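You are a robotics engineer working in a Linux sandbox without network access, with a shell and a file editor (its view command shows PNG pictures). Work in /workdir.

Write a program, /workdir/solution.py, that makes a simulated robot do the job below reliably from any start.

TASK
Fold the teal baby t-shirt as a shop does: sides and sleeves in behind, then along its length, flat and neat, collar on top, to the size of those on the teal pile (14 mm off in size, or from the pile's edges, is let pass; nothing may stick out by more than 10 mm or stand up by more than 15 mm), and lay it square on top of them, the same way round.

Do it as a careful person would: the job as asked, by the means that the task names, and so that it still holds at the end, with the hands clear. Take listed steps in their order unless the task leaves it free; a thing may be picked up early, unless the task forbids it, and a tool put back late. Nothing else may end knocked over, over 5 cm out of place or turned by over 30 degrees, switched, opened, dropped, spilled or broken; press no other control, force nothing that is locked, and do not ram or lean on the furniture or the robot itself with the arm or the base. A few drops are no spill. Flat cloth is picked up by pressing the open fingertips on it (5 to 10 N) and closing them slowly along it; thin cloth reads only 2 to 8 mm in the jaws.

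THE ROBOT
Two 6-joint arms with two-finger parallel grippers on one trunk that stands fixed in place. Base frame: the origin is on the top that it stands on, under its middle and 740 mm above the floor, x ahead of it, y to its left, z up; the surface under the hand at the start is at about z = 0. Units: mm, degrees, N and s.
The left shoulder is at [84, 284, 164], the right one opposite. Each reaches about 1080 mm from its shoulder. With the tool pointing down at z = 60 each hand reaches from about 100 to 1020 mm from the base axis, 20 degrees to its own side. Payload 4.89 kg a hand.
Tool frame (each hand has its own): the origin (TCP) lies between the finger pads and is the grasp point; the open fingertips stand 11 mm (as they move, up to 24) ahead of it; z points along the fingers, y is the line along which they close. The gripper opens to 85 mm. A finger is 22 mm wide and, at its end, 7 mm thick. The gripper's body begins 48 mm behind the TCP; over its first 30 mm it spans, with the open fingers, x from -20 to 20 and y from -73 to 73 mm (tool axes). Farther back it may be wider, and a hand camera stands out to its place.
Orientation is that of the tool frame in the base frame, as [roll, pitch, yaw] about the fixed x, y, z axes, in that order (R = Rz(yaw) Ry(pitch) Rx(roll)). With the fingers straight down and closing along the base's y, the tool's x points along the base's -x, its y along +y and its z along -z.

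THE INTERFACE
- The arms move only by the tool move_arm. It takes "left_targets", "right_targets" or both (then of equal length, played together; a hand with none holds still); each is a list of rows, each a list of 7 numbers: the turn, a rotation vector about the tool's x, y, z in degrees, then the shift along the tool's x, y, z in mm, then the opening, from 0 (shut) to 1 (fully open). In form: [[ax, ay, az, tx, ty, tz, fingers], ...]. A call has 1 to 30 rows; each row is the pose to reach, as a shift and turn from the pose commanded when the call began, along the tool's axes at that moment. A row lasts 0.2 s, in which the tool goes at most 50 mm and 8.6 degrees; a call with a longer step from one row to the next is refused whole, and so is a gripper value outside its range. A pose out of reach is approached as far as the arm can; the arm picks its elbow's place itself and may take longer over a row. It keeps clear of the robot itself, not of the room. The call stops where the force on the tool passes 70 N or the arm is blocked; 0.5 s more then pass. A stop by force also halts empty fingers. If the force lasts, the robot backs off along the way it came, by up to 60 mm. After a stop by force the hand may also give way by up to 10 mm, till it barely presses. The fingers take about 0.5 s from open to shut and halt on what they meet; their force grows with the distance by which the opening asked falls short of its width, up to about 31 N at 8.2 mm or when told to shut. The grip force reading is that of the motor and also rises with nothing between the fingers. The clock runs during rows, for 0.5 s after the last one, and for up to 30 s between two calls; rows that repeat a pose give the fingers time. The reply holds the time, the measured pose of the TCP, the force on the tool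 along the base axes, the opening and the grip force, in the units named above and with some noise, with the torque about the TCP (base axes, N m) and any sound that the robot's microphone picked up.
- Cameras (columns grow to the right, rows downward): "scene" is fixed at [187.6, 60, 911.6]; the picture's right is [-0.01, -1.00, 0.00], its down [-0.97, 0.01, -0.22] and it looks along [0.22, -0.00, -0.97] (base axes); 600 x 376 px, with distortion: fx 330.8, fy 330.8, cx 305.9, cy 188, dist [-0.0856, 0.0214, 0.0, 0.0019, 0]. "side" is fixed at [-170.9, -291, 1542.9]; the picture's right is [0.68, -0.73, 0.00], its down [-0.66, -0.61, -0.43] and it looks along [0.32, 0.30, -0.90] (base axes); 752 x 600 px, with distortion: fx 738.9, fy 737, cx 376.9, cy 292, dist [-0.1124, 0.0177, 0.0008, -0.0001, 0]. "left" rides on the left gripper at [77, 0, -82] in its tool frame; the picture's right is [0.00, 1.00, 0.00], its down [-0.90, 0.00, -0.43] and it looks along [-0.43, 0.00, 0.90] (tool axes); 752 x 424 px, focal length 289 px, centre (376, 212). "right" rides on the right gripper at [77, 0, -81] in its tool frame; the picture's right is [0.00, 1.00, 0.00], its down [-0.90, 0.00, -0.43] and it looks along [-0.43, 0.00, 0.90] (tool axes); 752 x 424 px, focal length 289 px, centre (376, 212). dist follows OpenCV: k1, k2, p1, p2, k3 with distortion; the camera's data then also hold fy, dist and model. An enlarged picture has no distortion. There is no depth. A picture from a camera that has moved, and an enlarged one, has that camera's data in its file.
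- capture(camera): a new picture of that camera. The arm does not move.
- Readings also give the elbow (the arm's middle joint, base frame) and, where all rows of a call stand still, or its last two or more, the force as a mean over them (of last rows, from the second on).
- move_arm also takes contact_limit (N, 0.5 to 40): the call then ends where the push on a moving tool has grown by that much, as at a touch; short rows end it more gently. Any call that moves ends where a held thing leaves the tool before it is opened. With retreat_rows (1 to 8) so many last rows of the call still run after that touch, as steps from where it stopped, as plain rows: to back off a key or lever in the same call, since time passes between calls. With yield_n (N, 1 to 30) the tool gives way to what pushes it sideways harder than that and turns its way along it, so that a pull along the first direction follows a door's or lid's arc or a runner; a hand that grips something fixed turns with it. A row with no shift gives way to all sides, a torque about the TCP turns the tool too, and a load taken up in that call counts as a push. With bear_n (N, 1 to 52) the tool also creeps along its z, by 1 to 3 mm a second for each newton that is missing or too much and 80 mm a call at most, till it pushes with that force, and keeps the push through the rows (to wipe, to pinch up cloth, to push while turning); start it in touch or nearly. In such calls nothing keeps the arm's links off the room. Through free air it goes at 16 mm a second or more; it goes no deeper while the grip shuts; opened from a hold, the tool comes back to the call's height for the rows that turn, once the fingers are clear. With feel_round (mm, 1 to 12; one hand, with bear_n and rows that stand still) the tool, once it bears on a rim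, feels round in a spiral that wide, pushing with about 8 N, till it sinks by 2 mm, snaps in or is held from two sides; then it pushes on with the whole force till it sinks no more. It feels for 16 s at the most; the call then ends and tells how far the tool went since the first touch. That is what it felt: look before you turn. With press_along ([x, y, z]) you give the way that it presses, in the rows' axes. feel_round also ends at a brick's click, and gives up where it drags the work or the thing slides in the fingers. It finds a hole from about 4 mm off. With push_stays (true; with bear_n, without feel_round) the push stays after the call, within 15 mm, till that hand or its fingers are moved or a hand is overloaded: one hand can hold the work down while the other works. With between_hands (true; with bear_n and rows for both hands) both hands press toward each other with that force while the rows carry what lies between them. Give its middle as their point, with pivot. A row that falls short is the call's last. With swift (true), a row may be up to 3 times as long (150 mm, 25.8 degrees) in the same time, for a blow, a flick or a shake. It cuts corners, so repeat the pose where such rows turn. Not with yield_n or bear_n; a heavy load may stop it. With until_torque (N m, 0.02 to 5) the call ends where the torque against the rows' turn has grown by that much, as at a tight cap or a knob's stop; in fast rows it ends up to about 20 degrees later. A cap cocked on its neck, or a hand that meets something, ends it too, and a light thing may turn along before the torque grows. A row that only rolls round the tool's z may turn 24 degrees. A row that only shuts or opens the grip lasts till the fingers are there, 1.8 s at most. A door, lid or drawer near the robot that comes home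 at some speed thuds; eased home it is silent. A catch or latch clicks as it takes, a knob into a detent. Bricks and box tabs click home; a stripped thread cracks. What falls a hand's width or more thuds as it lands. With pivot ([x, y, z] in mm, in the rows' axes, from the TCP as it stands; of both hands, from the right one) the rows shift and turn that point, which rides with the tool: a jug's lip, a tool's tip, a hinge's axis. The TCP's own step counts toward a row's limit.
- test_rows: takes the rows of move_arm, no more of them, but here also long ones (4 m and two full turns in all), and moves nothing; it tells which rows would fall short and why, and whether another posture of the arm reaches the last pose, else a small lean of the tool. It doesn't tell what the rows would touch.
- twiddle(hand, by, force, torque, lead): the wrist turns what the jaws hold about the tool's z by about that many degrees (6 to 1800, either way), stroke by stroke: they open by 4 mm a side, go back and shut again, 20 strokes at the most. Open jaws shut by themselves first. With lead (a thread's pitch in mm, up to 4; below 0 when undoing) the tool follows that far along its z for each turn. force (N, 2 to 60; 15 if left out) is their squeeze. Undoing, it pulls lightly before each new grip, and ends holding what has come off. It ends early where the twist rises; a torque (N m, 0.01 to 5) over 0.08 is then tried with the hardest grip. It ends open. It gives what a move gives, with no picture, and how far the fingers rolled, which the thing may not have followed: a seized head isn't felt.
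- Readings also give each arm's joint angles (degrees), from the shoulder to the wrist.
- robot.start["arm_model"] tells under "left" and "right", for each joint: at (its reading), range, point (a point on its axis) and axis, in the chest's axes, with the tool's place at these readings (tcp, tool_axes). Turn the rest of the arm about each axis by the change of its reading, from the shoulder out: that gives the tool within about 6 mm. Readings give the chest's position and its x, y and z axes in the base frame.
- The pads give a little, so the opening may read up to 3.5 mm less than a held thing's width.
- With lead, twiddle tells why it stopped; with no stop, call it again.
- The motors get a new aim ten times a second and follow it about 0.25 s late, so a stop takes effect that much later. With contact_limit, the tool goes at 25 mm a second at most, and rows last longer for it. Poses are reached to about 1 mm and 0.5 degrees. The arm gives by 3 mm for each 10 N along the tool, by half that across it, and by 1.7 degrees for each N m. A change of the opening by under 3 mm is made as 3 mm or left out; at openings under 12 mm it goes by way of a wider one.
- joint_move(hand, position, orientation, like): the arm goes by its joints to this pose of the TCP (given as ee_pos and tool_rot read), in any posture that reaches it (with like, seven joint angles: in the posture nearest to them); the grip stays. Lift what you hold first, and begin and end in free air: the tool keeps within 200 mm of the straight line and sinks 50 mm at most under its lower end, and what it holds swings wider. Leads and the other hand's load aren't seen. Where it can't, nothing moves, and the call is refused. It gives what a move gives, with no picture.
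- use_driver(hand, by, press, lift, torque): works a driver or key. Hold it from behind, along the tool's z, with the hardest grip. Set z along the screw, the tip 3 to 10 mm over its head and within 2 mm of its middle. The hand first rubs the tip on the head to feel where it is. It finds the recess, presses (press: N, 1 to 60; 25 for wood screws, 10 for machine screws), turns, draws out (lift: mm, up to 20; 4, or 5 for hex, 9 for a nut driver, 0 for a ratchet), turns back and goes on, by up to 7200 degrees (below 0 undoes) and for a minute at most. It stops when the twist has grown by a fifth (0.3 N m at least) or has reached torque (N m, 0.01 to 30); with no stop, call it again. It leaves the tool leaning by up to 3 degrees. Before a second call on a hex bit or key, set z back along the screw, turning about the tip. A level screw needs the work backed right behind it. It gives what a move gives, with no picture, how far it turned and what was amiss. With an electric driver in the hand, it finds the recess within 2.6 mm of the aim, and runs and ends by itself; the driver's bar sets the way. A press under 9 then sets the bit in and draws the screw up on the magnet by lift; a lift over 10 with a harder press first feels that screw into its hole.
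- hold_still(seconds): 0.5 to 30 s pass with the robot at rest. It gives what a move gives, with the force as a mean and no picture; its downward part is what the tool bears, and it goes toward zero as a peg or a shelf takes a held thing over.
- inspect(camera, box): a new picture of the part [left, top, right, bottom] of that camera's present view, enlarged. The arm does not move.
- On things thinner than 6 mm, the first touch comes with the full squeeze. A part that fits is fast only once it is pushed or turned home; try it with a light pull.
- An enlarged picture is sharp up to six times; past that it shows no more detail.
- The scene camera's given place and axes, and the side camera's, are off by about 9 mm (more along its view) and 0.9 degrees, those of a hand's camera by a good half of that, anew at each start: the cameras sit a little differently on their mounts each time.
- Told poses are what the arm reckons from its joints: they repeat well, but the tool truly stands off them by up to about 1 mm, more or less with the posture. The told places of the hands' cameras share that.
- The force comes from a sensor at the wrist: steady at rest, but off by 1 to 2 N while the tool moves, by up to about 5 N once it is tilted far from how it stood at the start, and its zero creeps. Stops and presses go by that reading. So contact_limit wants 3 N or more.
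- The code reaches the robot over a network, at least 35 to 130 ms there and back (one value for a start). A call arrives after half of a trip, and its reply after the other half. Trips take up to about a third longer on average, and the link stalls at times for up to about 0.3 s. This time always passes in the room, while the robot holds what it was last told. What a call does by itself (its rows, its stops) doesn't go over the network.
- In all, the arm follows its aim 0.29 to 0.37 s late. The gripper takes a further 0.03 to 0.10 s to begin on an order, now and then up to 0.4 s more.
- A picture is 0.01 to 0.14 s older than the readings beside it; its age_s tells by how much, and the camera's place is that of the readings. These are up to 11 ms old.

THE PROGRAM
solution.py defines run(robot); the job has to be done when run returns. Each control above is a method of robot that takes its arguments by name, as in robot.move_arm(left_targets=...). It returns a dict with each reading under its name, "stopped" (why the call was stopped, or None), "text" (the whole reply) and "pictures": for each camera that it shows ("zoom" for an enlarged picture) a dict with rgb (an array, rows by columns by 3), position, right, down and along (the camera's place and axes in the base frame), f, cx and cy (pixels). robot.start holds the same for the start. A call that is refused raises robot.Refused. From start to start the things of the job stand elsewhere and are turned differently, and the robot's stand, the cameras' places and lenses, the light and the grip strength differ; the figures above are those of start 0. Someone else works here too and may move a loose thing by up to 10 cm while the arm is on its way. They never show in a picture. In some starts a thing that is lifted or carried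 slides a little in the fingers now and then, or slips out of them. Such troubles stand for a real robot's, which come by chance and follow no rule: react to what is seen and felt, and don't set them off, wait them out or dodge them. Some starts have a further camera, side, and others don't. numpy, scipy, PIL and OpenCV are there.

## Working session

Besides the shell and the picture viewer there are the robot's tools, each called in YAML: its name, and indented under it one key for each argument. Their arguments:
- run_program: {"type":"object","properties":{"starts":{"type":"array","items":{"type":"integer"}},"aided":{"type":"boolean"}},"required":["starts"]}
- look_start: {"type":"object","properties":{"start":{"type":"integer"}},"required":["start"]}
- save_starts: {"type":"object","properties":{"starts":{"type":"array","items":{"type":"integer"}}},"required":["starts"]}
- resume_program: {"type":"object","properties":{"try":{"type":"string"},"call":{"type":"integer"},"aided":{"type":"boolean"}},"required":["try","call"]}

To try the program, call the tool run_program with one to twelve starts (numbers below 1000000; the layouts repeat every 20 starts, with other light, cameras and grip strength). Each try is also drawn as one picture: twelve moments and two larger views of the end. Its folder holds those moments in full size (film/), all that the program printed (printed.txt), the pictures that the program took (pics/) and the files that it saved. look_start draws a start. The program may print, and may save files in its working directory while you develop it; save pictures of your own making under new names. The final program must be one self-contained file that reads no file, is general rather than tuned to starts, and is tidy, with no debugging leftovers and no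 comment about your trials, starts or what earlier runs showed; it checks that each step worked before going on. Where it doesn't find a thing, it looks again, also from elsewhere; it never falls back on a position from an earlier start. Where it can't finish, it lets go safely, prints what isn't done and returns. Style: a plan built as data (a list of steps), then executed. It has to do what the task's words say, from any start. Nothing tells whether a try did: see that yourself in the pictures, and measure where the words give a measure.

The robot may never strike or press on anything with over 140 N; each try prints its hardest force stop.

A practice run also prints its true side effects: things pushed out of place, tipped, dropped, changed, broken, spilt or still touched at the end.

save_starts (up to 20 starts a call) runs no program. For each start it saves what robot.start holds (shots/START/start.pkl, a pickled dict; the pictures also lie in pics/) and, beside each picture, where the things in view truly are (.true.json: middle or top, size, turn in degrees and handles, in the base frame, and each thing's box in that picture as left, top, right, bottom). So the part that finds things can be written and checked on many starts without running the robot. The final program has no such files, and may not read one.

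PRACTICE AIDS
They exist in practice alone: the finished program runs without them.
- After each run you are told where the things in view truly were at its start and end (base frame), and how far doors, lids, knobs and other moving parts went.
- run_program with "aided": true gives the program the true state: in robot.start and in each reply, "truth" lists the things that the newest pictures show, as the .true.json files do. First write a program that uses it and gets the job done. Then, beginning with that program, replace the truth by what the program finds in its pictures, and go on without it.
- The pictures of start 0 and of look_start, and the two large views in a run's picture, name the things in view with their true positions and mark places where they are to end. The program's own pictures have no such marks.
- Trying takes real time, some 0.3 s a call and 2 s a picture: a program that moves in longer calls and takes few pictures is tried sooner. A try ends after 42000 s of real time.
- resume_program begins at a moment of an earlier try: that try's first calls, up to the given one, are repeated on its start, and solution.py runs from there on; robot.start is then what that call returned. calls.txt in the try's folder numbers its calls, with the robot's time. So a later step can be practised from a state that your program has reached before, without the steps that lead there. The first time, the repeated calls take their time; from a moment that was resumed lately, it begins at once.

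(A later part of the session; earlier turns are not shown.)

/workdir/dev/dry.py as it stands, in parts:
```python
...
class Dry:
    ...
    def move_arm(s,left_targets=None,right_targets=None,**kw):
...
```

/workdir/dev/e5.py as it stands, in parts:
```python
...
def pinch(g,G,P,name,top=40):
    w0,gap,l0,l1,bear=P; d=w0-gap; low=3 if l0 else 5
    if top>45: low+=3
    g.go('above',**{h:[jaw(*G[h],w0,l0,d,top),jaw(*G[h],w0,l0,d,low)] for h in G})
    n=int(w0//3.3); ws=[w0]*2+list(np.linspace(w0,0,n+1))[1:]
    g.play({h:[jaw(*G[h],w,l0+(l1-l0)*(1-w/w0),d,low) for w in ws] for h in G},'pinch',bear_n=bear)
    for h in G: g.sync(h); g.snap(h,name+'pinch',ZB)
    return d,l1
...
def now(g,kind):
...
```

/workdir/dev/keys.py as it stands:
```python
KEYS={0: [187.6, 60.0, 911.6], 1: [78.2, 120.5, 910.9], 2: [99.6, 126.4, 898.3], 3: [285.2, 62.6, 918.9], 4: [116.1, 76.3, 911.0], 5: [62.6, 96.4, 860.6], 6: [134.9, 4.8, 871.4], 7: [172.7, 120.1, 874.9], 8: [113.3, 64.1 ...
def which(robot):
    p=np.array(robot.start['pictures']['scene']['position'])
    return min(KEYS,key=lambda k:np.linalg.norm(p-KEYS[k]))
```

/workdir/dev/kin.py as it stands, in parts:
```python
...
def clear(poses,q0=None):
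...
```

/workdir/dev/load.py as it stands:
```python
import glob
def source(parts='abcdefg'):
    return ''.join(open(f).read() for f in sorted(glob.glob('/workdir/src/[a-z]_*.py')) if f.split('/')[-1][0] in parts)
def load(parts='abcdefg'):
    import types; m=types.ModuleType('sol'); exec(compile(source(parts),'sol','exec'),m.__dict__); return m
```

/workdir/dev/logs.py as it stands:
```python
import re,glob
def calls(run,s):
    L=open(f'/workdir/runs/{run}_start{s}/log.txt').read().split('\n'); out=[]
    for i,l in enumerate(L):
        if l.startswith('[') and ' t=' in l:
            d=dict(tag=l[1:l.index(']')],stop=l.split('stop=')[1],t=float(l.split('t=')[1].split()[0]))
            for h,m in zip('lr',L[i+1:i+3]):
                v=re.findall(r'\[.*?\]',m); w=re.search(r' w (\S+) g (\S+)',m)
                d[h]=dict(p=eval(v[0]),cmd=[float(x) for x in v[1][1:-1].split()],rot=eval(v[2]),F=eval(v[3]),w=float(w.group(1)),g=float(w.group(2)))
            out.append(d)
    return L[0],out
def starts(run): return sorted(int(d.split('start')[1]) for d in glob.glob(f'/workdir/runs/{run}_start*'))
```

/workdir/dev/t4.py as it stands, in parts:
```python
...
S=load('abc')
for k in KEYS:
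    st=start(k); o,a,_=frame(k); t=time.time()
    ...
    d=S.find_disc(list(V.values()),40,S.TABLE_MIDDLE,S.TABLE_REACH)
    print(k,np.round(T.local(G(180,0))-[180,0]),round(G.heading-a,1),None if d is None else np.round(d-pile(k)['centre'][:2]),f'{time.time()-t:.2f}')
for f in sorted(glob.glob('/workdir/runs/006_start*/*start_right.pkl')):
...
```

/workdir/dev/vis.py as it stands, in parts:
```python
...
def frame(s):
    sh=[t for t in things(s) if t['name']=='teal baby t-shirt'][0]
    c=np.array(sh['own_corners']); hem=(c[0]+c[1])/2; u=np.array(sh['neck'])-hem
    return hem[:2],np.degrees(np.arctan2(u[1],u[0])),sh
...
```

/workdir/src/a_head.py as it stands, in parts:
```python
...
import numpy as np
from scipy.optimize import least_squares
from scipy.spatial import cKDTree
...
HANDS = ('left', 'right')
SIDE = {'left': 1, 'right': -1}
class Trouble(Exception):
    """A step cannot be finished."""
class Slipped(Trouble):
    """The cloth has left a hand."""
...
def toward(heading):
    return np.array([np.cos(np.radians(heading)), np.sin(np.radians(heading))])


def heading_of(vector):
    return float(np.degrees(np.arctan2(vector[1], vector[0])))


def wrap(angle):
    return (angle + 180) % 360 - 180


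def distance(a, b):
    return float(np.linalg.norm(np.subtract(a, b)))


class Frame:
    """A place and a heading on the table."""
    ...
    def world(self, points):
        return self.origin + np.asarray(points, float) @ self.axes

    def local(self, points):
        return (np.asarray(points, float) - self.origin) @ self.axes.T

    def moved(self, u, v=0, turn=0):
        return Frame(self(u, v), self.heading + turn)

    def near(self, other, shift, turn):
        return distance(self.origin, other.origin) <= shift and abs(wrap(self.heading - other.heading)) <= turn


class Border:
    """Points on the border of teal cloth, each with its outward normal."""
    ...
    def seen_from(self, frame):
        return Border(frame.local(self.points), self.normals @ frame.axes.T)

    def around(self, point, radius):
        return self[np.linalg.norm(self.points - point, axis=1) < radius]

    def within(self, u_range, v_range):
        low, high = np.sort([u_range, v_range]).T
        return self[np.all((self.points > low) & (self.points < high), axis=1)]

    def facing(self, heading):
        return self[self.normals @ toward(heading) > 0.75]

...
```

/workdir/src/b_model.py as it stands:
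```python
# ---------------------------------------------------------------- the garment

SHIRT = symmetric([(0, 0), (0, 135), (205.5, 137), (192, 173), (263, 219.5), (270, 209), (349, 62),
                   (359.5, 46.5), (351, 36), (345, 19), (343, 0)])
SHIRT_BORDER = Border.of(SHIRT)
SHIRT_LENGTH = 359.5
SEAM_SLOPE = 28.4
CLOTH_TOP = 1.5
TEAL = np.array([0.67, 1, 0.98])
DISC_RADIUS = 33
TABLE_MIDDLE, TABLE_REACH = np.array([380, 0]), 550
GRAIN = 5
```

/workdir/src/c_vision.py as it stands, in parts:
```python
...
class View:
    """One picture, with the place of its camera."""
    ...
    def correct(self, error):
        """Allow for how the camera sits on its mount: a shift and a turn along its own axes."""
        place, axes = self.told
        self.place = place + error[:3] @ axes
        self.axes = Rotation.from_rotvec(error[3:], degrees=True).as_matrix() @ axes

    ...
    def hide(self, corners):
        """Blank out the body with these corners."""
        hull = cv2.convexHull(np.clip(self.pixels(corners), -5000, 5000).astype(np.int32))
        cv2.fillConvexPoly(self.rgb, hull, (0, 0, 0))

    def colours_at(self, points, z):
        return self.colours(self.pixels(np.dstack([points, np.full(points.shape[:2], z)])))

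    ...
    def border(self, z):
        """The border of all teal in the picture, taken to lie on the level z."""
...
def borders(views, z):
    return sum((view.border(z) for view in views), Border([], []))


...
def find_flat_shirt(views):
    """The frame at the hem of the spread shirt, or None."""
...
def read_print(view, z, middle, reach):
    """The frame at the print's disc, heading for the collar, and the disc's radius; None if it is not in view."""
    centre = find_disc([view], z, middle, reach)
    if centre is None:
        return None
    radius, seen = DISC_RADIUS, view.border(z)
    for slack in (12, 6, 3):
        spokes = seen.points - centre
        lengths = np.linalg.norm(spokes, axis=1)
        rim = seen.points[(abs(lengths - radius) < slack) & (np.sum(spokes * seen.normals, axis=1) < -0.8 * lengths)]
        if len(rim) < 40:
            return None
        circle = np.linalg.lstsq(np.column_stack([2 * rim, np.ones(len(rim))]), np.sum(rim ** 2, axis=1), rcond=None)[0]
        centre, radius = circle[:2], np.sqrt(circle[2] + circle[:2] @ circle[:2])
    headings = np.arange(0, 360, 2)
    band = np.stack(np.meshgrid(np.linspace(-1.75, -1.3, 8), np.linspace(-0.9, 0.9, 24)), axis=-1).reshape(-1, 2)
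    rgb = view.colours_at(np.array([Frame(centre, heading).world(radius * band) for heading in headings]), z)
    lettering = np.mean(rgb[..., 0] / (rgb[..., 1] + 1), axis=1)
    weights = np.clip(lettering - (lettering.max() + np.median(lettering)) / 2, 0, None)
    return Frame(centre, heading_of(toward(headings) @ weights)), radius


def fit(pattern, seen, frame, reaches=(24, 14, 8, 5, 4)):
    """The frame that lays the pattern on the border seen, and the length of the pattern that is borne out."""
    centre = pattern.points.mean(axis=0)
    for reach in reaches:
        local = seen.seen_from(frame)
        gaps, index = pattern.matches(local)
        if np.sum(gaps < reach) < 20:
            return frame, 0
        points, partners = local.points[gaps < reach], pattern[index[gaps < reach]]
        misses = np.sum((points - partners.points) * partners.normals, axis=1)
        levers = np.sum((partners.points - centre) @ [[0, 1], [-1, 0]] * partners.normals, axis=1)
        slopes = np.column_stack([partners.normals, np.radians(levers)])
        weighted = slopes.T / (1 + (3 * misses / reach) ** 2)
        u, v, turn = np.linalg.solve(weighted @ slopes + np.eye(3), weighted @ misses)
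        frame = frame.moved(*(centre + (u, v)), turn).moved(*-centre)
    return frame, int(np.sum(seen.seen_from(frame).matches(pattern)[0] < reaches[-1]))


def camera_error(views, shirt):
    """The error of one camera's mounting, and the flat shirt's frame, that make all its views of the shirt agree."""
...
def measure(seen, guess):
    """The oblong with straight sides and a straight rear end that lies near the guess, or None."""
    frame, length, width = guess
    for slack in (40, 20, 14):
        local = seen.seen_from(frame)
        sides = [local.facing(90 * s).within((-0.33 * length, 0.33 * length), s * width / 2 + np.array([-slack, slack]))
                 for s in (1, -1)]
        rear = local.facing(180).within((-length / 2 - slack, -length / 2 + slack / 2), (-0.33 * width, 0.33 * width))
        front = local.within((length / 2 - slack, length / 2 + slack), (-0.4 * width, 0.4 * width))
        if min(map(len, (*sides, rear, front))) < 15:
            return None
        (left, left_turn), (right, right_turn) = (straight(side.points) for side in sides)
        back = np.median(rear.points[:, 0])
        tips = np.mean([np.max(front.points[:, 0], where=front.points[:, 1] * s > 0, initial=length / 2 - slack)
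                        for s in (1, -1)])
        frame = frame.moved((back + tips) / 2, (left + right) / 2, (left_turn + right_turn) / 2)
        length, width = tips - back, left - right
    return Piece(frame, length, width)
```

```bash
cd /workdir/dev; sed -i 's/np.round(d-pile(k)\[/np.round(d-pile(k%20)[/; s/^for k in KEYS:/for k in list(KEYS)[22:]:/' t4.py; python t4.py
```

```text
75 [ -1. -11.] 0.8 [ 2. -4.] 0.70
95 [0. 4.] -0.4 [ 2. 26.] 0.69
115 [-5. -1.] -1.2 [-8. 11.] 0.76
135 [-0. -5.] 0.2 [17. -4.] 0.71
155 [4. 1.] -0.7 [-3. 11.] 0.61
175 [-6.  2.] 0.6 [ 2. 21.] 0.70
195 [2. 7.] -1.0 [-3. 31.] 0.65
215 [ 4. -3.] -0.0 [ 2. 16.] 0.66
235 [-3. -4.] 0.8 [2. 1.] 0.66
0 [-9.3  7.2] 1.7 35.1 | [-0.7  0.8] 0.5 162 148 [-8.6  6.5]
1 [-11.7   3.1] -5.2 35.8 | [-3.5 -3.8] 0.7 166 151 [-8.1  7. ]
11 [-6.5  7.1] -67.1 35.7 | [4.3 1.9] -72.5 168 185 [-8.2 -8.7]
16 [-11.2   0.7] -5.8 36.9 | [ 7.  -6.5] 1.1 192 157 [-18.1   7.5]
19 [-11.6  12.3] -6.1 36.5 | [-3.3  5.9] 0.6 169 154 [-8.2  6.5]
2 [-4.9  7.5] -5.2 36.4 | [3.6 0.6] 0.5 168 153 [-8.4  6.9]
3 [-15.    7.5] -6.6 36.5 | [-6.5  0.5] 1.4 169 154 [-8.4  7.2]
4 [-7.1  4.3] -2.4 37.3 | [ 2.1 -2.3] 1.0 173 157 [-9.1  6.8]
5 [-8.9 -0.2] -11.1 35.6 | [-1.2 -7. ] 1.0 165 150 [-7.6  6.9]
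6 [-5.2  0.7] -8.3 36.9 | [ 3.  -6.4] 1.1 171 155 [-8.1  7.2]
7 [-5.3  3. ] -6.6 36.8 | [ 3.9 -3.9] 0.6 171 156 [-9.1  7. ]
9 [-15.9   0.4] -4.2 35.5 | [-8.1 -6.9] -0.1 166 151 [-7.8  7.3]
7_start115/my_30_pack_left.pkl [273.  74.] 172 36.7 (array([267.,  77.]), 182, 175, 169, array([-5.7,  2.5]))
07_start115/my_40_end_left.pkl [276.  76.] 174 35.0 (array([273.,  78.]), 183, 171, 169, array([-3.3,  1.6]))
7_start135/my_30_pack_left.pkl [264.  66.] 172 35.9 (array([260.,  65.]), 180, 178, 162, array([-3.8, -0.6]))
07_start135/my_40_end_left.pkl [266.  68.] 172 34.6 (array([261.,  64.]), 181, 174, 165, array([-5.1, -3.3]))
/workdir/runs/007_start15/my_30_pack_left.pkl None
7_start155/my_30_pack_left.pkl [301.  65.] 149 33.7 (array([288.,  65.]), 174, 181, 206, array([-12.1,  -0.6]))
07_start155/my_40_end_left.pkl [304.  69.] -36 34.9 None
/workdir/runs/007_start175/my_30_pack_left.pkl None
7_start195/my_30_pack_left.pkl [275.  83.] 176 35.4 (array([270.,  82.]), 185, 172, 168, array([-4.6, -0.1]))
07_start195/my_40_end_left.pkl [278.  83.] 177 34.9 (array([274.,  82.]), 187, 174, 171, array([-4. , -1.2]))
7_start215/my_30_pack_left.pkl [276.  59.] 172 34.2 (array([272.,  57.]), 181, 174, 177, array([-4.6, -1.5]))
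07_start215/my_40_end_left.pkl [273.  65.] 180 34.7 (array([265.,  59.]), 192, 176, 183, array([-9.2, -3.9]))
7_start235/my_30_pack_left.pkl [277.  65.] 178 34.4 (array([276.,  66.]), 184, 173, 172, array([-1. ,  0.7]))
07_start235/my_40_end_left.pkl [281.  64.] 179 34.9 (array([284.,  65.]), 186, 170, 175, array([ 2.5, -0. ]))
07_start35/my_30_pack_left.pkl [279.  79.] 172 33.5 (array([278.,  79.]), 185, 169, 171, array([-0.6,  0.6]))
007_start35/my_40_end_left.pkl [282.  74.] 165 32.4 (array([276.,  73.]), 189, 156, 195, array([-6. ,  0.6]))
07_start55/my_30_pack_left.pkl [278.  79.] -179 34.3 (array([274.,  81.]), -171, 170, 177, array([-4.1,  3.3]))
007_start55/my_40_end_left.pkl [279.  81.] -176 34.5 (array([275.,  82.]), -169, 172, 177, array([-3.7,  2.4]))
07_start75/my_30_pack_left.pkl [276.  72.] 176 34.6 None
007_start75/my_40_end_left.pkl [282.  72.] 171 35.4 None
/workdir/runs/007_start95/my_30_pack_left.pkl None
/workdir/runs/007_start95/my_40_end_left.pkl None
```

```bash
cd /workdir/src; python - <<'EOF'
s=open('c_vision.py').read()
i=s.index("    headings = np.arange(0, 360, 2)"); j=s.index("def fit(")
s=s[:i]+'''    spokes = toward(np.arange(0, 360, 2)).T
    rgb = view.colours_at(centre + radius * np.linspace(1.3, 1.55, 8)[:, None, None] * spokes, z)
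    redness = np.mean(rgb[..., 0] / (rgb[..., 1] + 1), axis=0)
    lettering = uniform_filter1d(np.minimum(redness, np.percentile(redness, 88)), 35, mode='wrap')
    weights = np.clip(lettering - (lettering.max() + np.median(lettering)) / 2, 0, None)
    return Frame(centre, heading_of(-weights @ spokes)), radius


'''+s[j:]
s=s.replace("""        front = local.within((length / 2 - slack, length / 2 + slack), (-0.4 * width, 0.4 * width))
""","""        front = local.facing(0, 0.3).within((length / 2 - slack, length / 2 + slack), (-0.4 * width, 0.4 * width))
""")
open('c_vision.py','w').write(s)
s=open('a_head.py').read()
s=s.replace("""    def facing(self, heading):
        return self[self.normals @ toward(heading) > 0.75]""","""    def facing(self, heading, closeness=0.75):
        return self[self.normals @ toward(heading) > closeness]""")
s=s.replace("from scipy.optimize","from scipy.ndimage import uniform_filter1d\nfrom scipy.optimize")
open('a_head.py','w').write(s)
s=open('b_model.py').read().replace("DISC_RADIUS = 33","DISC_RADIUS = 36"); open('b_model.py','w').write(s)
EOF
cd /workdir/dev; sed -i 's/list(KEYS)\[22:\]/[]/' t4.py; python t4.py | head -18
```

```text
0 [-9.3  7.2] 1.6 35.1 | [-0.7  0.8] 0.5 162 148 [-8.6  6.5]
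1 [-11.7   3.1] 0.6 35.8 | [-3.5 -3.8] 0.7 166 151 [-8.1  7. ]
11 [-6.5  7.1] 0.7 35.7 | [-0.8  1. ] 0.7 167 151 [-5.6  6.1]
16 [-11.2   0.7] 0.4 36.9 | [-2.9 -6.7] 1.1 172 157 [-8.2  7.5]
19 [-11.6  12.3] 0.1 36.5 | [-3.4  5.9] 0.6 169 154 [-8.2  6.5]
2 [-4.9  7.5] 0.7 36.4 | [3.5 0.6] 0.5 168 153 [-8.4  6.9]
3 [-15.    7.5] 0.2 36.5 | [-6.5  0.5] 1.4 169 154 [-8.4  7.2]
4 [-7.1  4.3] 1.0 37.3 | [ 2.1 -2.3] 1.0 173 157 [-9.1  6.8]
5 [-8.9 -0.2] -0.2 35.6 | [-1.2 -7.1] 1.0 165 150 [-7.6  7. ]
6 [-5.2  0.7] 0.4 36.9 | [ 3.  -6.4] 1.1 171 155 [-8.1  7.3]
7 [-5.3  3. ] -0.3 36.8 | [ 3.9 -3.9] 0.7 171 156 [-9.1  7. ]
9 [-15.9   0.4] -0.4 35.5 | [-8.1 -6.9] -0.1 166 151 [-7.8  7.3]
7_start115/my_30_pack_left.pkl [273.  74.] 179 36.7 (array([267.,  77.]), 182, 175, 169, array([-5.7,  2.5]))
07_start115/my_40_end_left.pkl [276.  76.] 180 35.0 (array([273.,  78.]), 183, 171, 169, array([-3.3,  1.6]))
7_start135/my_30_pack_left.pkl [264.  66.] 175 35.9 (array([260.,  65.]), 180, 178, 162, array([-3.8, -0.6]))
07_start135/my_40_end_left.pkl [266.  68.] 174 34.6 (array([261.,  64.]), 181, 174, 165, array([-5.1, -3.3]))
/workdir/runs/007_start15/my_30_pack_left.pkl None
7_start155/my_30_pack_left.pkl [301.  65.] 153 33.7 (array([288.,  65.]), 174, 180, 206, array([-12.5,  -0.6]))
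```

```bash
cd /workdir/dev; python -c "
from logs import *
for s in starts('007')[:12]:
    _,C=calls('007',s)
    print(s,[(round(c['t']),c['l']['F'][2],c['r']['F'][2]) for c in C if c['tag'] in ('look','ready','up')][::2])
    print('   pinch',[(c['l']['F'][2],c['r']['F'][2],round(c['l']['p'][2],1),round(c['r']['p'][2],1),c['l']['w'],c['r']['w']) for c in C if c['tag'] in ('pinch','slide')])
" | cut -c1-260; grep -n "" ../runs/007_start55/calls.txt | head -12 | cut -c1-250
```

```text
15 [(8, -0.3, -1.0), (37, 0.0, 1.7), (53, 0.6, 1.4)]
   pinch [(1.0, 3.1, 13.7, 12.9, 85.3, 85.3), (5.8, 6.2, 25.1, 25.7, 2.2, 0.7), (6.2, 7.3, 25.3, 26.0, 4.0, 4.3), (5.3, 5.7, 24.2, 26.8, 0.0, 0.0), (2.1, 4.2, 25.2, 28.1, 0.0, 0.0)]
35 [(8, -0.1, -0.6), (38, 0.6, -0.2), (55, 0.2, -0.4), (72, 0.0, -0.4), (75, 0.5, -0.3)]
   pinch [(3.0, 2.4, 13.2, 12.3, 85.1, 85.1), (3.9, 5.6, 24.7, 25.5, 0.7, 1.3), (6.4, 6.7, 26.0, 26.2, 1.7, 0.0), (6.1, 6.8, 25.9, 26.6, 2.3, 2.0), (6.6, 9.1, 29.6, 31.0, 2.3, 4.0)]
55 [(8, -0.1, -0.3), (39, 0.9, 1.9), (56, 0.7, 1.2), (74, 0.2, -0.5), (77, 0.9, 1.2)]
   pinch [(2.3, 1.0, 13.3, 14.4, 85.2, 85.2), (5.2, 5.6, 24.8, 25.9, 3.6, 2.8), (6.2, 6.6, 26.0, 26.4, 2.4, 2.0), (6.0, 7.0, 26.9, 26.7, 3.6, 3.2), (7.8, 7.0, 30.1, 30.5, 4.4, 4.4)]
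75 [(8, -0.2, -0.4), (40, -0.7, -0.9), (57, -0.1, -1.5), (74, -0.7, -0.3), (77, 0.0, -1.6)]
   pinch [(1.3, 2.6, 13.3, 12.4, 85.2, 85.2), (9.0, 6.1, 25.1, 25.5, 0.0, 2.0), (4.8, 2.9, 24.9, 25.3, 1.6, 0.0), (7.9, 7.8, 23.1, 23.6, 1.6, 2.8), (6.8, 8.5, 28.1, 29.2, 4.4, 4.0)]
95 [(8, -0.5, -0.2), (41, -0.1, -2.0), (58, -0.6, -1.5), (76, -0.6, -0.1), (79, -0.7, -1.7)]
   pinch [(2.7, 2.0, 13.6, 12.7, 85.1, 85.1), (6.9, 4.5, 24.4, 26.1, 0.0, 2.3), (5.4, 5.3, 25.8, 25.7, 3.0, 1.5), (6.0, 6.4, 25.0, 26.3, 0.0, 1.9), (4.9, 5.2, 27.8, 26.7, 4.6, 1.5)]
115 [(8, -0.6, -0.3), (39, 0.0, 1.3), (56, -0.5, 0.8), (72, -0.5, -0.7), (75, -0.4, 0.8)]
   pinch [(3.5, 2.7, 12.8, 12.5, 85.1, 85.1), (8.0, 5.3, 25.5, 26.4, 1.6, 0.0), (6.5, 4.9, 24.7, 26.0, 1.9, 1.9), (6.0, 6.1, 26.1, 26.7, 3.2, 2.9), (7.3, 8.2, 29.5, 30.4, 6.7, 7.7)]
135 [(8, -0.3, -0.7), (41, 0.8, -1.2), (58, 0.0, -1.2), (77, -0.4, -0.5), (80, -0.1, -1.4)]
   pinch [(2.9, 4.9, 13.4, 12.7, 85.1, 85.1), (5.0, 5.9, 26.1, 26.5, 3.2, 1.9), (6.7, 2.5, 25.1, 26.3, 1.9, 1.9), (6.2, 6.8, 26.9, 27.1, 2.9, 2.9), (6.6, 6.2, 29.7, 30.7, 4.5, 6.4)]
155 [(8, -0.1, 0.0), (44, 0.5, 1.5), (62, 0.5, 0.3), (80, -0.2, -0.4), (83, 0.7, 0.8)]
   pinch [(1.9, 1.7, 13.4, 12.8, 85.2, 85.2), (-0.3, 0.0, 49.3, 45.4, 0.0, 0.0), (7.0, 1.1, 23.7, 24.3, 1.6, 2.9), (6.7, 7.4, 22.1, 23.8, 0.0, 2.4), (5.9, 5.9, 28.6, 33.5, 4.8, 8.8)]
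175 [(8, 0.2, 0.1), (39, -0.1, -0.6), (56, 0.1, -1.2)]
   pinch [(3.5, 2.2, 13.2, 12.6, 85.2, 85.2), (3.4, 7.2, 24.4, 25.7, 0.0, 0.0), (6.4, 5.7, 25.6, 26.0, 3.1, 2.5), (5.0, 6.8, 24.8, 26.6, 0.0, 0.0), (3.6, 5.1, 25.7, 27.8, 0.0, 0.0)]
195 [(8, -0.2, -0.3), (40, 1.2, 0.0), (56, 0.8, -0.1), (73, 0.1, -0.4), (76, 1.1, -0.2)]
   pinch [(0.7, 2.3, 15.3, 12.5, 85.1, 85.1), (6.5, 7.3, 24.7, 26.1, 1.1, 3.2), (7.5, 6.8, 24.9, 26.4, 1.5, 0.0), (6.7, 6.5, 25.8, 26.7, 2.1, 2.1), (7.6, 8.4, 31.3, 32.0, 5.1, 4.8)]
215 [(8, -0.1, -0.2), (41, 0.5, 0.6), (58, 0.1, 1.0), (76, -0.2, -0.3), (79, 0.9, 0.5)]
   pinch [(3.0, 5.5, 13.2, 12.8, 85.3, 85.6), (8.5, 5.8, 25.5, 25.8, 2.7, 2.4), (9.0, 8.0, 23.8, 24.1, 1.9, 2.4), (6.7, 6.1, 27.0, 26.8, 3.2, 2.7), (9.3, 8.7, 31.4, 31.7, 6.5, 6.8)]
235 [(8, 0.3, -0.2), (42, 0.3, 0.2), (58, -0.4, 0.0), (77, 0.3, -0.2), (80, -0.9, 0.2)]
   pinch [(3.8, 5.4, 13.4, 12.6, 85.3, 85.3), (5.6, 6.4, 25.5, 25.6, 3.6, 4.7), (7.0, 4.6, 25.1, 24.8, 3.9, 2.1), (7.7, 6.9, 23.7, 23.6, 2.9, 2.9), (7.7, 7.4, 31.4, 32.5, 8.3, 8.8)]
1:1 4.2 s move_arm
2:2 6.6 s move_arm
3:3 7.7 s move_arm
4:4 7.8 s capture
5:5 11.7 s move_arm
6:6 13.3 s move_arm
7:7 15.8 s move_arm
8:8 15.9 s inspect
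9:9 16.0 s inspect
10:10 17.2 s move_arm
11:11 17.2 s inspect
12:12 17.4 s inspect
```

```bash
cd /workdir/src; cat > d_rig.py <<'EOF'
# ---------------------------------------------------------------- the arms

CAMERA_ON_TOOL = np.array([77, 0, -82])
OPEN = 85


def pose(spot, z, phi, opening, lean=(0, 0)):
    """A hand's pose: the place midway between its fingertips, its turn about the vertical (at 0 the fingers
    close along y), how far its fingertips swing out toward x and y, and its opening."""
    return np.array([*spot, z, phi, *lean, opening], float)


def finger_reach(opening):
    return np.interp(opening, [0, 20, 34, 50, 70, 85], [24, 23.4, 22.3, 20, 15.5, 11])


def tool_of(aim):
    """The TCP and the tool's orientation for a pose."""
    phi, lean_x, lean_y, opening = aim[3:]
    turn = Rotation.from_rotvec([lean_y, -lean_x, 0], degrees=True) * Rotation.from_euler(
        'xz', [180, phi + 180], degrees=True)
    return aim[:3] - turn.apply([0, 0, finger_reach(opening)]), turn


def eye(spot, z, phi):
    """The pose that holds the hand's camera over the spot, with the fingers out of its view of it."""
    aim = pose(spot, z, phi, OPEN, -12.5 * toward(phi))
    aim[:3] += tool_of(aim)[1].apply([0, 0, finger_reach(OPEN)] - CAMERA_ON_TOOL)
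    return aim


def at_height(aim, z):
    return np.array([*aim[:2], z, *aim[3:]])


class Rig:
    """The robot's two hands and its cameras."""

    def __init__(self, robot):
        self.robot, self.state = robot, robot.start
        self.aims = {hand: pose((0, 0), 0, 0, min(self.gap(hand), OPEN)) for hand in HANDS}
        self.camera_errors = {hand: np.zeros(6) for hand in HANDS}
        chest, axes = (np.array(robot.start[key]) for key in ('chest position', 'chest axes'))
        self.bases = {hand: (chest + robot.start['arm_model'][hand]['point'][0] @ axes)[:2] for hand in HANDS}

    def gap(self, hand):
        return self.state[hand + '_grip_width']

    def push(self, hand):
        return self.state[hand + '_wrist_force'][2]

    def tool(self, hand):
        return (np.array(self.state[hand + '_ee_pos'], float),
                Rotation.from_euler('xyz', self.state[hand + '_tool_rot'], degrees=True))

    def pose(self, hand):
        """Where the hand stands now."""
        tcp, turn = self.tool(hand)
        last, pointing = self.aims[hand], turn.apply([0, 0, 1])
        lean = np.degrees(np.arccos(min(-pointing[2], 1))) * toward(heading_of(pointing))
        upright = Rotation.from_rotvec([-lean[1], lean[0], 0], degrees=True) * turn
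        phi = last[3] + wrap(heading_of(upright.apply([-1, 0, 0])) - last[3])
        tips = tcp + pointing * finger_reach(last[6])
        return pose(tips[:2], tips[2], phi, last[6], lean)

    def rows(self, paths, step):
        """The hands' paths, played together and cut into rows that are short enough."""
        rows = [{hand: self.pose(hand) for hand in paths}]
        for i in range(max(map(len, paths.values()))):
            start, goal = rows[-1], {hand: path[min(i, len(path) - 1)] for hand, path in paths.items()}
            count = 1
            for hand in paths:
                (a, turn_a), (b, turn_b) = tool_of(start[hand]), tool_of(goal[hand])
                turn = max(np.degrees((turn_a.inv() * turn_b).magnitude()),
                           np.linalg.norm((goal[hand] - start[hand])[3:6]))
                count = max(count, int(np.ceil(distance(a, b) / step)), int(np.ceil(turn / 8.2)))
            rows += [{hand: start[hand] + (goal[hand] - start[hand]) * k / count for hand in paths}
                     for k in range(1, count + 1)]
        return rows[1:]

    def move(self, paths, step=46, **options):
        """Take each hand through its list of poses."""
        rows = self.rows(paths, step)
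        for part in np.array_split(rows, int(np.ceil(len(rows) / 30))):
            targets = {}
            for hand in paths:
                tcp, turn = self.tool(hand)
                goals = [(*tool_of(row[hand]), row[hand][6]) for row in part]
                targets[hand + '_targets'] = [[*(turn.inv() * goal_turn).as_rotvec(degrees=True).tolist(),
                                               *turn.inv().apply(goal - tcp).tolist(),
                                               float(np.clip(opening / OPEN, 0, 1))]
                                              for goal, goal_turn, opening in goals]
            self.state = self.robot.move_arm(**targets, **options)
            self.aims.update(part[-1])
            if self.state['stopped']:
                self.aims.update({hand: self.pose(hand) for hand in paths})
                raise (Slipped if 'left the tool' in self.state['stopped'] else Trouble)(self.state['stopped'])
        for hand in paths:
            if distance(self.pose(hand)[:2], self.aims[hand][:2]) > 12:
                raise Trouble(f'the {hand} hand cannot reach its place')

    def press(self, paths, force, step=46):
        """Bear on what lies under the first poses, then follow the others along it."""
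        for _ in range(3):
            self.move({hand: [self.pose(hand)] * 4 for hand in paths}, bear_n=force)
            if all(self.push(hand) > force / 2 for hand in paths):
                break
        else:
            raise Trouble('the fingers find nothing to bear on')
        sunk = {hand: self.pose(hand)[2] - path[0][2] for hand, path in paths.items()}
        self.move({hand: [at_height(aim, aim[2] + sunk[hand]) for aim in path] for hand, path in paths.items()},
                  step, bear_n=force)

    def travel(self, goals, z=110):
        """Go to the poses, keeping at least that high on the way."""
        paths = {}
        for hand, goal in goals.items():
            here = self.pose(hand)
            paths[hand] = [at_height(here, max(here[2], z)), at_height(goal, max(goal[2], z)), goal]
        self.move(paths)

    def look(self, camera):
        return self.view(camera, self.robot.capture(camera=camera)['pictures'][camera])

    def view(self, camera, picture):
        """The view of a picture taken where the hands stand now, without the camera's own fingers."""
        view = View(picture)
        if camera in HANDS:
            view.correct(self.camera_errors[camera])
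            tcp, turn = self.tool(camera)
            half, end = self.gap(camera) / 2, finger_reach(self.gap(camera)) + 1
            profile = [(half - 2, end), (half + 11, end), (half + 30, end - 44), (78, -60), (half - 2, -60)]
            for side in (1, -1):
                view.hide(tcp + turn.apply([(x, side * y, z) for x in (-13, 13) for y, z in profile]))
        return view


EOF
cat > e_job.py <<'EOF'
# ---------------------------------------------------------------- handling cloth

WORK = Frame((190, 75), 0)
TURNED = Frame((335, 60), 0)
PARKED = {'left': pose((330, 300), 200, -45, OPEN), 'right': pose((340, -230), 200, 90, OPEN)}
FOLD_WIDTH, FOLD_LENGTH = 158, 177
HEM_TO_FOLD = 175
HELD = 1.0
SLIDE_FORCE, TURN_FORCE, PINCH_FORCE = 4, 4, 7
PILE_LENGTH, PILE_WIDTH = 168, 153

# A pinch: how wide the fingers stand, how far they lean to bear on both cloth and table, and how thick the cloth is.
Pinch = namedtuple('Pinch', 'span lean thickness')
ONE_LAYER, SHOULDER, PACKAGE = Pinch(27, 3, 2), Pinch(30, 6, 7), Pinch(42, 11, 14)


class Grip(namedtuple('Grip', 'edge outward phi pinch')):
    """A hand's hold on an edge of the cloth: a point of the edge, the heading of its normal and the hand's turn."""

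    @property
    def spot(self):
        """Where the inner finger stands; the outer one begins just off the edge."""
        return self.edge - (self.pinch.span - 2) * toward(self.outward)

    def jaws(self, opening, clearance, lean=None, out=0):
        """The pose with the inner finger that far out from its spot and the lowest fingertip that high."""
        lean = self.pinch.lean if lean is None else lean
        cos, sin = toward(lean)
        return pose(self.spot + (out + cos * opening / 2) * toward(self.outward),
                    clearance + (opening / 2 + 7) * sin, self.phi, opening, -lean * toward(self.outward))

    def carried(self, frame, to):
        """The same hold after the cloth has gone from one frame to another."""
        turn = wrap(to.heading - frame.heading)
        return Grip(to.world(frame.local(self.edge)), self.outward + turn, self.phi + turn, self.pinch)

    def mirrored(self, line):
        """The same hold after a fold over the u axis of the line's frame."""
        u, v = line.local(self.edge)
        swing = wrap(2 * (line.heading + 90 - self.outward))
        return Grip(line(u, -v), self.outward + swing + 180, self.phi + swing, self.pinch)


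def grip_on(frame, u, v, outward, phi, pinch):
    return Grip(frame(u, v), frame.heading + outward, frame.heading + phi, pinch)


def take(rig, grips, cloth, level):
    """Pinch the edges, aiming each hand by its own camera at the cloth's border; gives the holds as taken."""
    grips, empty, base = dict(grips), list(grips), Frame((0, 0), 0)
    rig.travel({hand: grip.jaws(grip.pinch.span, 55) for hand, grip in grips.items()}, z=80)
    expected = dict(grips)
    for attempt in range(3):
        for hand in empty:
            shift, support = fit(cloth.around(expected[hand].edge, 75), rig.look(hand).border(level), base)
            if support < 40:
                raise Trouble('the cloth is not where it was seen')
            grip = expected[hand].carried(base, shift)
            grips[hand] = grip._replace(pinch=grip.pinch._replace(span=grip.pinch.span + 4 * attempt))
        spans = {hand: grips[hand].pinch.span for hand in empty}
        rig.move({hand: [grips[hand].jaws(span, 25), grips[hand].jaws(span, 2 + grips[hand].pinch.thickness / 3)]
                  for hand, span in spans.items()})
        closing = np.linspace(1, 0, int(min(spans.values()) / 3.3) + 1)
        rig.press({hand: [grips[hand].jaws(span * f, 0) for f in closing] for hand, span in spans.items()}, PINCH_FORCE)
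        empty = [hand for hand in empty if rig.gap(hand) < HELD]
        if not empty:
            return grips
        rig.move({hand: [grips[hand].jaws(0, 6), grips[hand].jaws(spans[hand], 12), grips[hand].jaws(spans[hand], 55)]
                  for hand in empty})
    raise Trouble('the fingers do not catch the cloth')


def fold(rig, grips, line, heights, leans, sweep):
    """Carry the held edges in an arc over the line, lay them down and draw the fingers off them."""
    arcs, exits = {}, {}
    rows = int(max(abs(line.local(grip.spot)[1]) for grip in grips.values()) / 11) + 1
    for hand, grip in grips.items():
        landed, height, lean = grip.mirrored(line), heights[hand], leans[hand]
        start, end = grip.jaws(0, 2), landed.jaws(0, height, lean)
        arcs[hand] = []
        for f in np.linspace(0, 1, rows + 1)[1:]:
            aim = start + (end - start) * f
            aim[:2] = grip.spot + (landed.spot - grip.spot) * (1 - np.cos(np.pi * f)) / 2
            aim[2] += 0.4 * distance(grip.spot, landed.spot) * np.sin(np.pi * f)
            arcs[hand].append(aim)
        exits[hand] = [landed.jaws(opening, height + up, lean, out - opening * toward(lean)[0])
                       for opening, out, up in sweep]
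    rig.move({hand: arc[:2] for hand, arc in arcs.items()})
    if any(rig.gap(hand) < HELD / 2 for hand in grips):
        rig.move({hand: [grip.jaws(0, 8)] for hand, grip in grips.items()})
        raise Slipped('the cloth did not come up with both hands')
    rig.move({hand: arc[2:] + exits[hand] for hand, arc in arcs.items()})


# ---------------------------------------------------------------- the job

class Job:
    """The steps of the job, each with a check that looks at the cloth and notes where it is."""

    def __init__(self, robot):
        self.rig = Rig(robot)
        self.views = [self.rig.view(camera, picture) for camera, picture in robot.start['pictures'].items()]
        self.fixed_cameras = [camera for camera in robot.start['pictures'] if camera not in HANDS]
        self.shirt = self.strip = self.package = self.pile = self.pile_top = None
        self.calibrated, self.folds = False, {}

    def look_from_above(self, spot, z, hand='left'):
        other = HANDS[hand == 'left']
        self.rig.travel({hand: eye(spot, z, -90 * SIDE[hand]), other: PARKED[other]})
        return self.rig.look(hand)

    def look_around(self):
        """Sets of views of the whole table, each from other places."""
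        for x, y in ((330, 280), (400, 120)):
            self.rig.travel({hand: eye((x, SIDE[hand] * (y + 80)), 340, -90 * SIDE[hand]) for hand in HANDS})
            yield [self.rig.look(camera) for camera in (*HANDS, *self.fixed_cameras)]

    def find_shirt(self):
        self.shirt = find_flat_shirt(self.views) if self.views else None
        around = self.look_around()
        while self.shirt is None:
            self.shirt = find_flat_shirt(next(around, None) or self.fail('the spread shirt is not to be seen'))
        self.views = None

    @staticmethod
    def fail(reason):
        raise Trouble(reason)

    def shirt_is_placed(self):
        self.find_shirt()
        return self.shirt.near(WORK, 15, 4)

    def place_shirt(self):
        """Slide the spread shirt under both hands to where both can reach all its corners."""
        start, rig = self.shirt, self.rig
        if abs(start.heading) > 60:
            raise Trouble('the shirt lies turned too far')
        u = next(u for u in range(180, 300, 10) if u == 290 or all(
            distance(start(u, 100 * SIDE[hand]), rig.bases[hand]) > 255 for hand in HANDS))

        def hands(frame, z, spread=0):
            return {hand: pose(frame(u, (100 + spread) * side), z, frame.heading - 90 * side, OPEN)
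                    for hand, side in SIDE.items()}

        rig.travel(hands(start, 110))
        seen, support = fit(SHIRT_BORDER, borders([rig.look(hand) for hand in HANDS], CLOTH_TOP), start)
        if support < 200 or not seen.near(start, 30, 8):
            raise Trouble('the shirt is not where it was seen')
        start = seen
        low, there, up = hands(start, 5), hands(WORK, 5, 1.5), hands(WORK, 130, 1.5)
        rig.move({hand: [at_height(low[hand], 30), low[hand]] for hand in HANDS})
        rig.press({hand: [low[hand], there[hand]] for hand in HANDS}, SLIDE_FORCE, step=14)
        rig.move({hand: [up[hand]] for hand in HANDS})
        self.views = [rig.look(hand) for hand in HANDS]

    def cameras_are_true(self):
        return self.calibrated

    def true_cameras(self):
        """Find how each hand's camera sits on its mount, from views of the shirt from opposite sides."""
        for hand in HANDS[::-1]:
            other, views = HANDS[hand == 'left'], []
            for z, phi in ((290, 90 * SIDE[hand]), (200, 0), (290, -90 * SIDE[hand])):
                self.rig.travel({hand: eye(self.shirt(175, 0), z, phi), other: PARKED[other]})
                views.append(self.rig.look(hand))
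            error, shirt = camera_error(views, self.shirt)
            if min(fit(SHIRT_BORDER, view.border(CLOTH_TOP), shirt, (2,))[1] for view in views) < 150:
                raise Trouble('the views of the shirt do not agree')
            self.rig.camera_errors[hand], self.shirt = error, shirt
        self.calibrated = True

    def side_is_in(self, side):
        """Whether that side is folded in; notes how the shirt lies and where the fold runs."""
        if side not in self.folds:
            return False
        seen = self.look_from_above(self.shirt(175, -15), 310).border(3)
        spread = SHIRT_BORDER.within((-10, 400), (65, -65 if -side in self.folds else -250))
        shirt, support = fit(spread, seen, self.shirt)
        if support < 100:
            raise Trouble('the shirt is not where it was left')
        self.shirt, self.seen = shirt, seen
        local = seen.seen_from(shirt)
        edge = local.facing(90 * side).within((20, 320), (side * 50, side * 110))
        if len(edge) < 150 or len(local.within((-20, 350), (side * 105, side * 150))) > 10:
            return False
        self.folds[side] = abs(np.median(edge.points[:, 1]))
        return True

    def fold_side(self, side):
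        """Fold a side in, with the left hand at the cuff and the right hand at the hem's corner."""
        shirt, half = self.shirt, FOLD_WIDTH / 2
        offset = half - np.clip((self.folds.get(-side, half) - half) / 2, -5, 5)
        grips = {'left': grip_on(shirt, 257.5, side * 216, side * (90 + SEAM_SLOPE), side * SEAM_SLOPE, ONE_LAYER),
                 'right': grip_on(shirt, 10, side * 135, side * 90, 180, ONE_LAYER)}
        grips = take(self.rig, grips, SHIRT_BORDER.placed_in(shirt), CLOTH_TOP)
        heights = {'left': 13 if -side in self.folds else 7, 'right': 7}
        self.folds[side] = offset
        fold(self.rig, grips, shirt.moved(0, side * offset), heights, {'left': 50, 'right': 50 if side > 0 else 30},
             sweep=((10, 2, 1), (20, 8, 1), (24, 20, 2), (24, 34, 8), (24, 34, 40)))

    def is_halved(self):
        if self.strip is None:
            return False
        self.package = self.find_package(self.strip.frame.moved(-90, 0, 180))
        return self.package is not None

    def find_package(self, near):
        view = self.look_from_above(near.origin, 270)
        found = read_print(view, 20, near.origin, 100)
        self.seen = view.border(8)
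        return found and measure(self.seen, Piece(found[0].moved(4), FOLD_LENGTH, FOLD_WIDTH))

    def halve(self):
        """Fold the collar end over onto the hem, with a hand at each shoulder."""
        strip = measure(self.seen, Piece(self.shirt.moved(SHIRT_LENGTH / 2), SHIRT_LENGTH, FOLD_WIDTH))
        if strip is None:
            raise Trouble('the shirt does not lie in a straight strip')
        self.strip, local, grips = strip, self.seen.seen_from(strip.frame), {}
        for hand, side in SIDE.items():
            flank = local.facing(90 * side).within((110, 165), (side * 50, side * 110))
            v = np.median(flank.points[:, 1]) - 9 * side
            seam = local.facing(side * SEAM_SLOPE, 0.6).within((130, 190), (v - 4, v + 4))
            if len(flank) < 15 or len(seam) < 2:
                raise Trouble(f'the {hand} shoulder is not to be made out')
            grips[hand] = grip_on(strip.frame, np.median(seam.points[:, 0]), v, side * SEAM_SLOPE,
                                  side * (SEAM_SLOPE - 90), SHOULDER)
        grips = take(self.rig, grips, self.seen, 3)
        line = strip.frame.moved((HEM_TO_FOLD - SHIRT_LENGTH / 2), 0, 90)
        fold(self.rig, grips, line, dict.fromkeys(HANDS, 20), dict.fromkeys(HANDS, 0),
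             sweep=((16, 12, 2), (26, 24, 2), (28, 40, 3), (28, 58, 5), (28, 52, 35)))

    def is_turned(self):
        return abs(wrap(self.package.frame.heading - TURNED.heading)) < 20

    def turn_round(self):
        """Turn the folded shirt on the table under the right hand, so that its collar points the pile's way."""
        start = self.package.frame
        turn = (TURNED.heading - start.heading + 45) % 360 - 45
        low = pose(start.origin, 30, TURNED.heading + 90 - turn, OPEN)
        there = pose(TURNED.origin, 30, TURNED.heading + 90, OPEN)
        self.rig.travel({'left': PARKED['left'], 'right': low})
        self.rig.press({'right': [low, there]}, TURN_FORCE)
        self.package = self.find_package(TURNED)
        if self.package is None:
            raise Trouble('the folded shirt is not to be seen')

    def find_pile(self):
        """Note how the top of the pile lies and how high it is."""
        rig = self.rig
        spot = self.pile.origin if self.pile else PARKED['right'][:2] - (0, 80)
        for _ in range(3):
            view = self.look_from_above(np.maximum(spot, (280, -450)), 280, 'right')
            found = read_print(view, 40, spot, 150)
            if found and distance(np.maximum(found[0].origin, (280, -450)), view.place[:2]) < 40:
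                top = view.place[2] - (view.place[2] - 40) * DISC_RADIUS / found[1]
                disc = read_print(view, top, found[0].origin, 30)[0]
                piece = measure(view.border(top - 10), Piece(disc.moved(8, -7), PILE_LENGTH, PILE_WIDTH))
                if piece:
                    self.pile, self.pile_top = piece.frame, top
                    return
            if found:
                spot = found[0].origin
        raise Trouble('the pile is not to be seen')

    def is_on_pile(self):
        if self.pile is None:
            return False
        view = self.look_from_above(np.maximum(self.pile.origin, (280, -450)), self.pile_top + 250, 'right')
        self.result = (read_print(view, self.pile_top + 20, self.pile.origin, 60),
                       measure(view.border(self.pile_top + 6), Piece(self.pile, FOLD_LENGTH, FOLD_WIDTH)))
        return True

    def lay_on_pile(self):
        """Lift the folded shirt by its two shoulders, carry it hanging and lay it down on the pile, fold first."""
        self.find_pile()
        rig, (frame, length, width) = self.rig, self.package
        local, grips = self.seen.seen_from(frame), {}
        for hand, side in SIDE.items():
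            v = side * (width / 2 - 15)
            end = local.facing(0, 0.5).within((length / 2 - 35, length / 2 + 15), (v - 8, v + 8))
            if len(end) < 3:
                raise Trouble(f'the {hand} corner of the folded shirt is not to be made out')
            grips[hand] = grip_on(frame, np.percentile(end.points[:, 0], 75), v, 0, -90 * side, PACKAGE)
        grips = take(rig, grips, self.seen, 8)
        spots = {hand: frame.local(grip.spot) for hand, grip in grips.items()}
        hang = np.mean([spot[0] for spot in spots.values()]) + length / 2

        def hands(over, along, z):
            """Both hands that far ahead of the fold's place."""
            places = {hand: over.world(spot + (along - hang, 0)) for hand, spot in spots.items()}
            crowding = max(0, max(255 - distance(places[hand], rig.bases[hand]) for hand in HANDS))
            lean = -min(50, crowding / 2) * toward(over.heading)
            return {hand: pose(places[hand], z, over.heading - 90 * SIDE[hand], 0, lean) for hand in HANDS}

        def through(stations, step):
            rig.move({hand: [hands(*station)[hand] for station in stations] for hand in HANDS}, step)

        pile, top = self.pile, self.pile_top
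        high = top + hang + 40
        through([(frame, hang - 10, 45), (frame, hang - 60, 120), (frame, 15, hang + 10), (frame, 5, high)], 30)
        through([(pile, -10, high)], 25)
        through([(pile, hang * np.sin(tilt) - 10, top + (hang - 3) * np.cos(tilt))
                 for tilt in np.radians([0, 20, 40, 55, 68])] + [(pile, hang, top + 13)], 22)
        laid = {hand: grip.carried(frame, pile) for hand, grip in grips.items()}
        rig.move({hand: [grip.jaws(opening, top + 12, 0) for opening in np.linspace(0, grip.pinch.span + 6, 7)]
                  + [grip.jaws(grip.pinch.span + 6, top + 70, 0)] for hand, grip in laid.items()})

    def hands_are_clear(self):
        return all(self.rig.pose(hand)[2] > 150 and self.rig.gap(hand) > 20 for hand in HANDS)

    def clear_hands(self):
        self.rig.travel(PARKED)

    def let_go(self):
        """Open both hands where they are and lift them clear."""
        here = {hand: self.rig.pose(hand) for hand in HANDS}
        paths = {hand: [pose(aim[:2], aim[2] + 6, aim[3], max(aim[6], 30), aim[4:6]),
                        pose(aim[:2], max(aim[2], 110), aim[3], max(aim[6], 30))] for hand, aim in here.items()}
        try:
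            self.rig.move(paths)
        except Trouble as trouble:
            print(f'The hands did not come clear: {trouble}')


EOF
cat > f_plan.py <<'EOF'
Step = namedtuple('Step', 'name act is_done arguments', defaults=[()])
PLAN = [
    Step('slide the shirt within reach of both hands', Job.place_shirt, Job.shirt_is_placed),
    Step('true the hand cameras', Job.true_cameras, Job.cameras_are_true),
    Step('fold the left side and sleeve in', Job.fold_side, Job.side_is_in, (1,)),
    Step('fold the right side and sleeve in', Job.fold_side, Job.side_is_in, (-1,)),
    Step('fold the shirt along its length', Job.halve, Job.is_halved),
    Step('turn it the same way round as the pile', Job.turn_round, Job.is_turned),
    Step('lay it square on the pile', Job.lay_on_pile, Job.is_on_pile),
    Step('take the hands clear', Job.clear_hands, Job.hands_are_clear),
]
ATTEMPTS = 3


def carry_out(job, step):
    """Act until the step's check passes; gives None then, and otherwise what stood in the way."""
    reason = None
    for attempt in range(ATTEMPTS + 1):
        try:
            if step.is_done(job, *step.arguments):
                return None
            if attempt < ATTEMPTS:
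                step.act(job, *step.arguments)
        except Trouble as trouble:
            reason = str(trouble)
            job.let_go()
    return reason or 'it does not come out right'


def run(robot):
    job = Job(robot)
    for index, step in enumerate(PLAN):
        reason = carry_out(job, step)
        if reason:
            job.let_go()
            print(f'Stopped: {reason}. Not done: ' + '; '.join(later.name for later in PLAN[index:]) + '.')
            return
    print('The shirt lies folded on the pile.')
EOF
python - <<'EOF'
s=open('a_head.py').read()
s=s.replace("""    def around(self, point, radius):""","""    def placed_in(self, frame):
        return Border(frame.world(self.points), self.normals @ frame.axes)

    def around(self, point, radius):""")
open('a_head.py','w').write(s)
EOF
```

```text
(no output)
```

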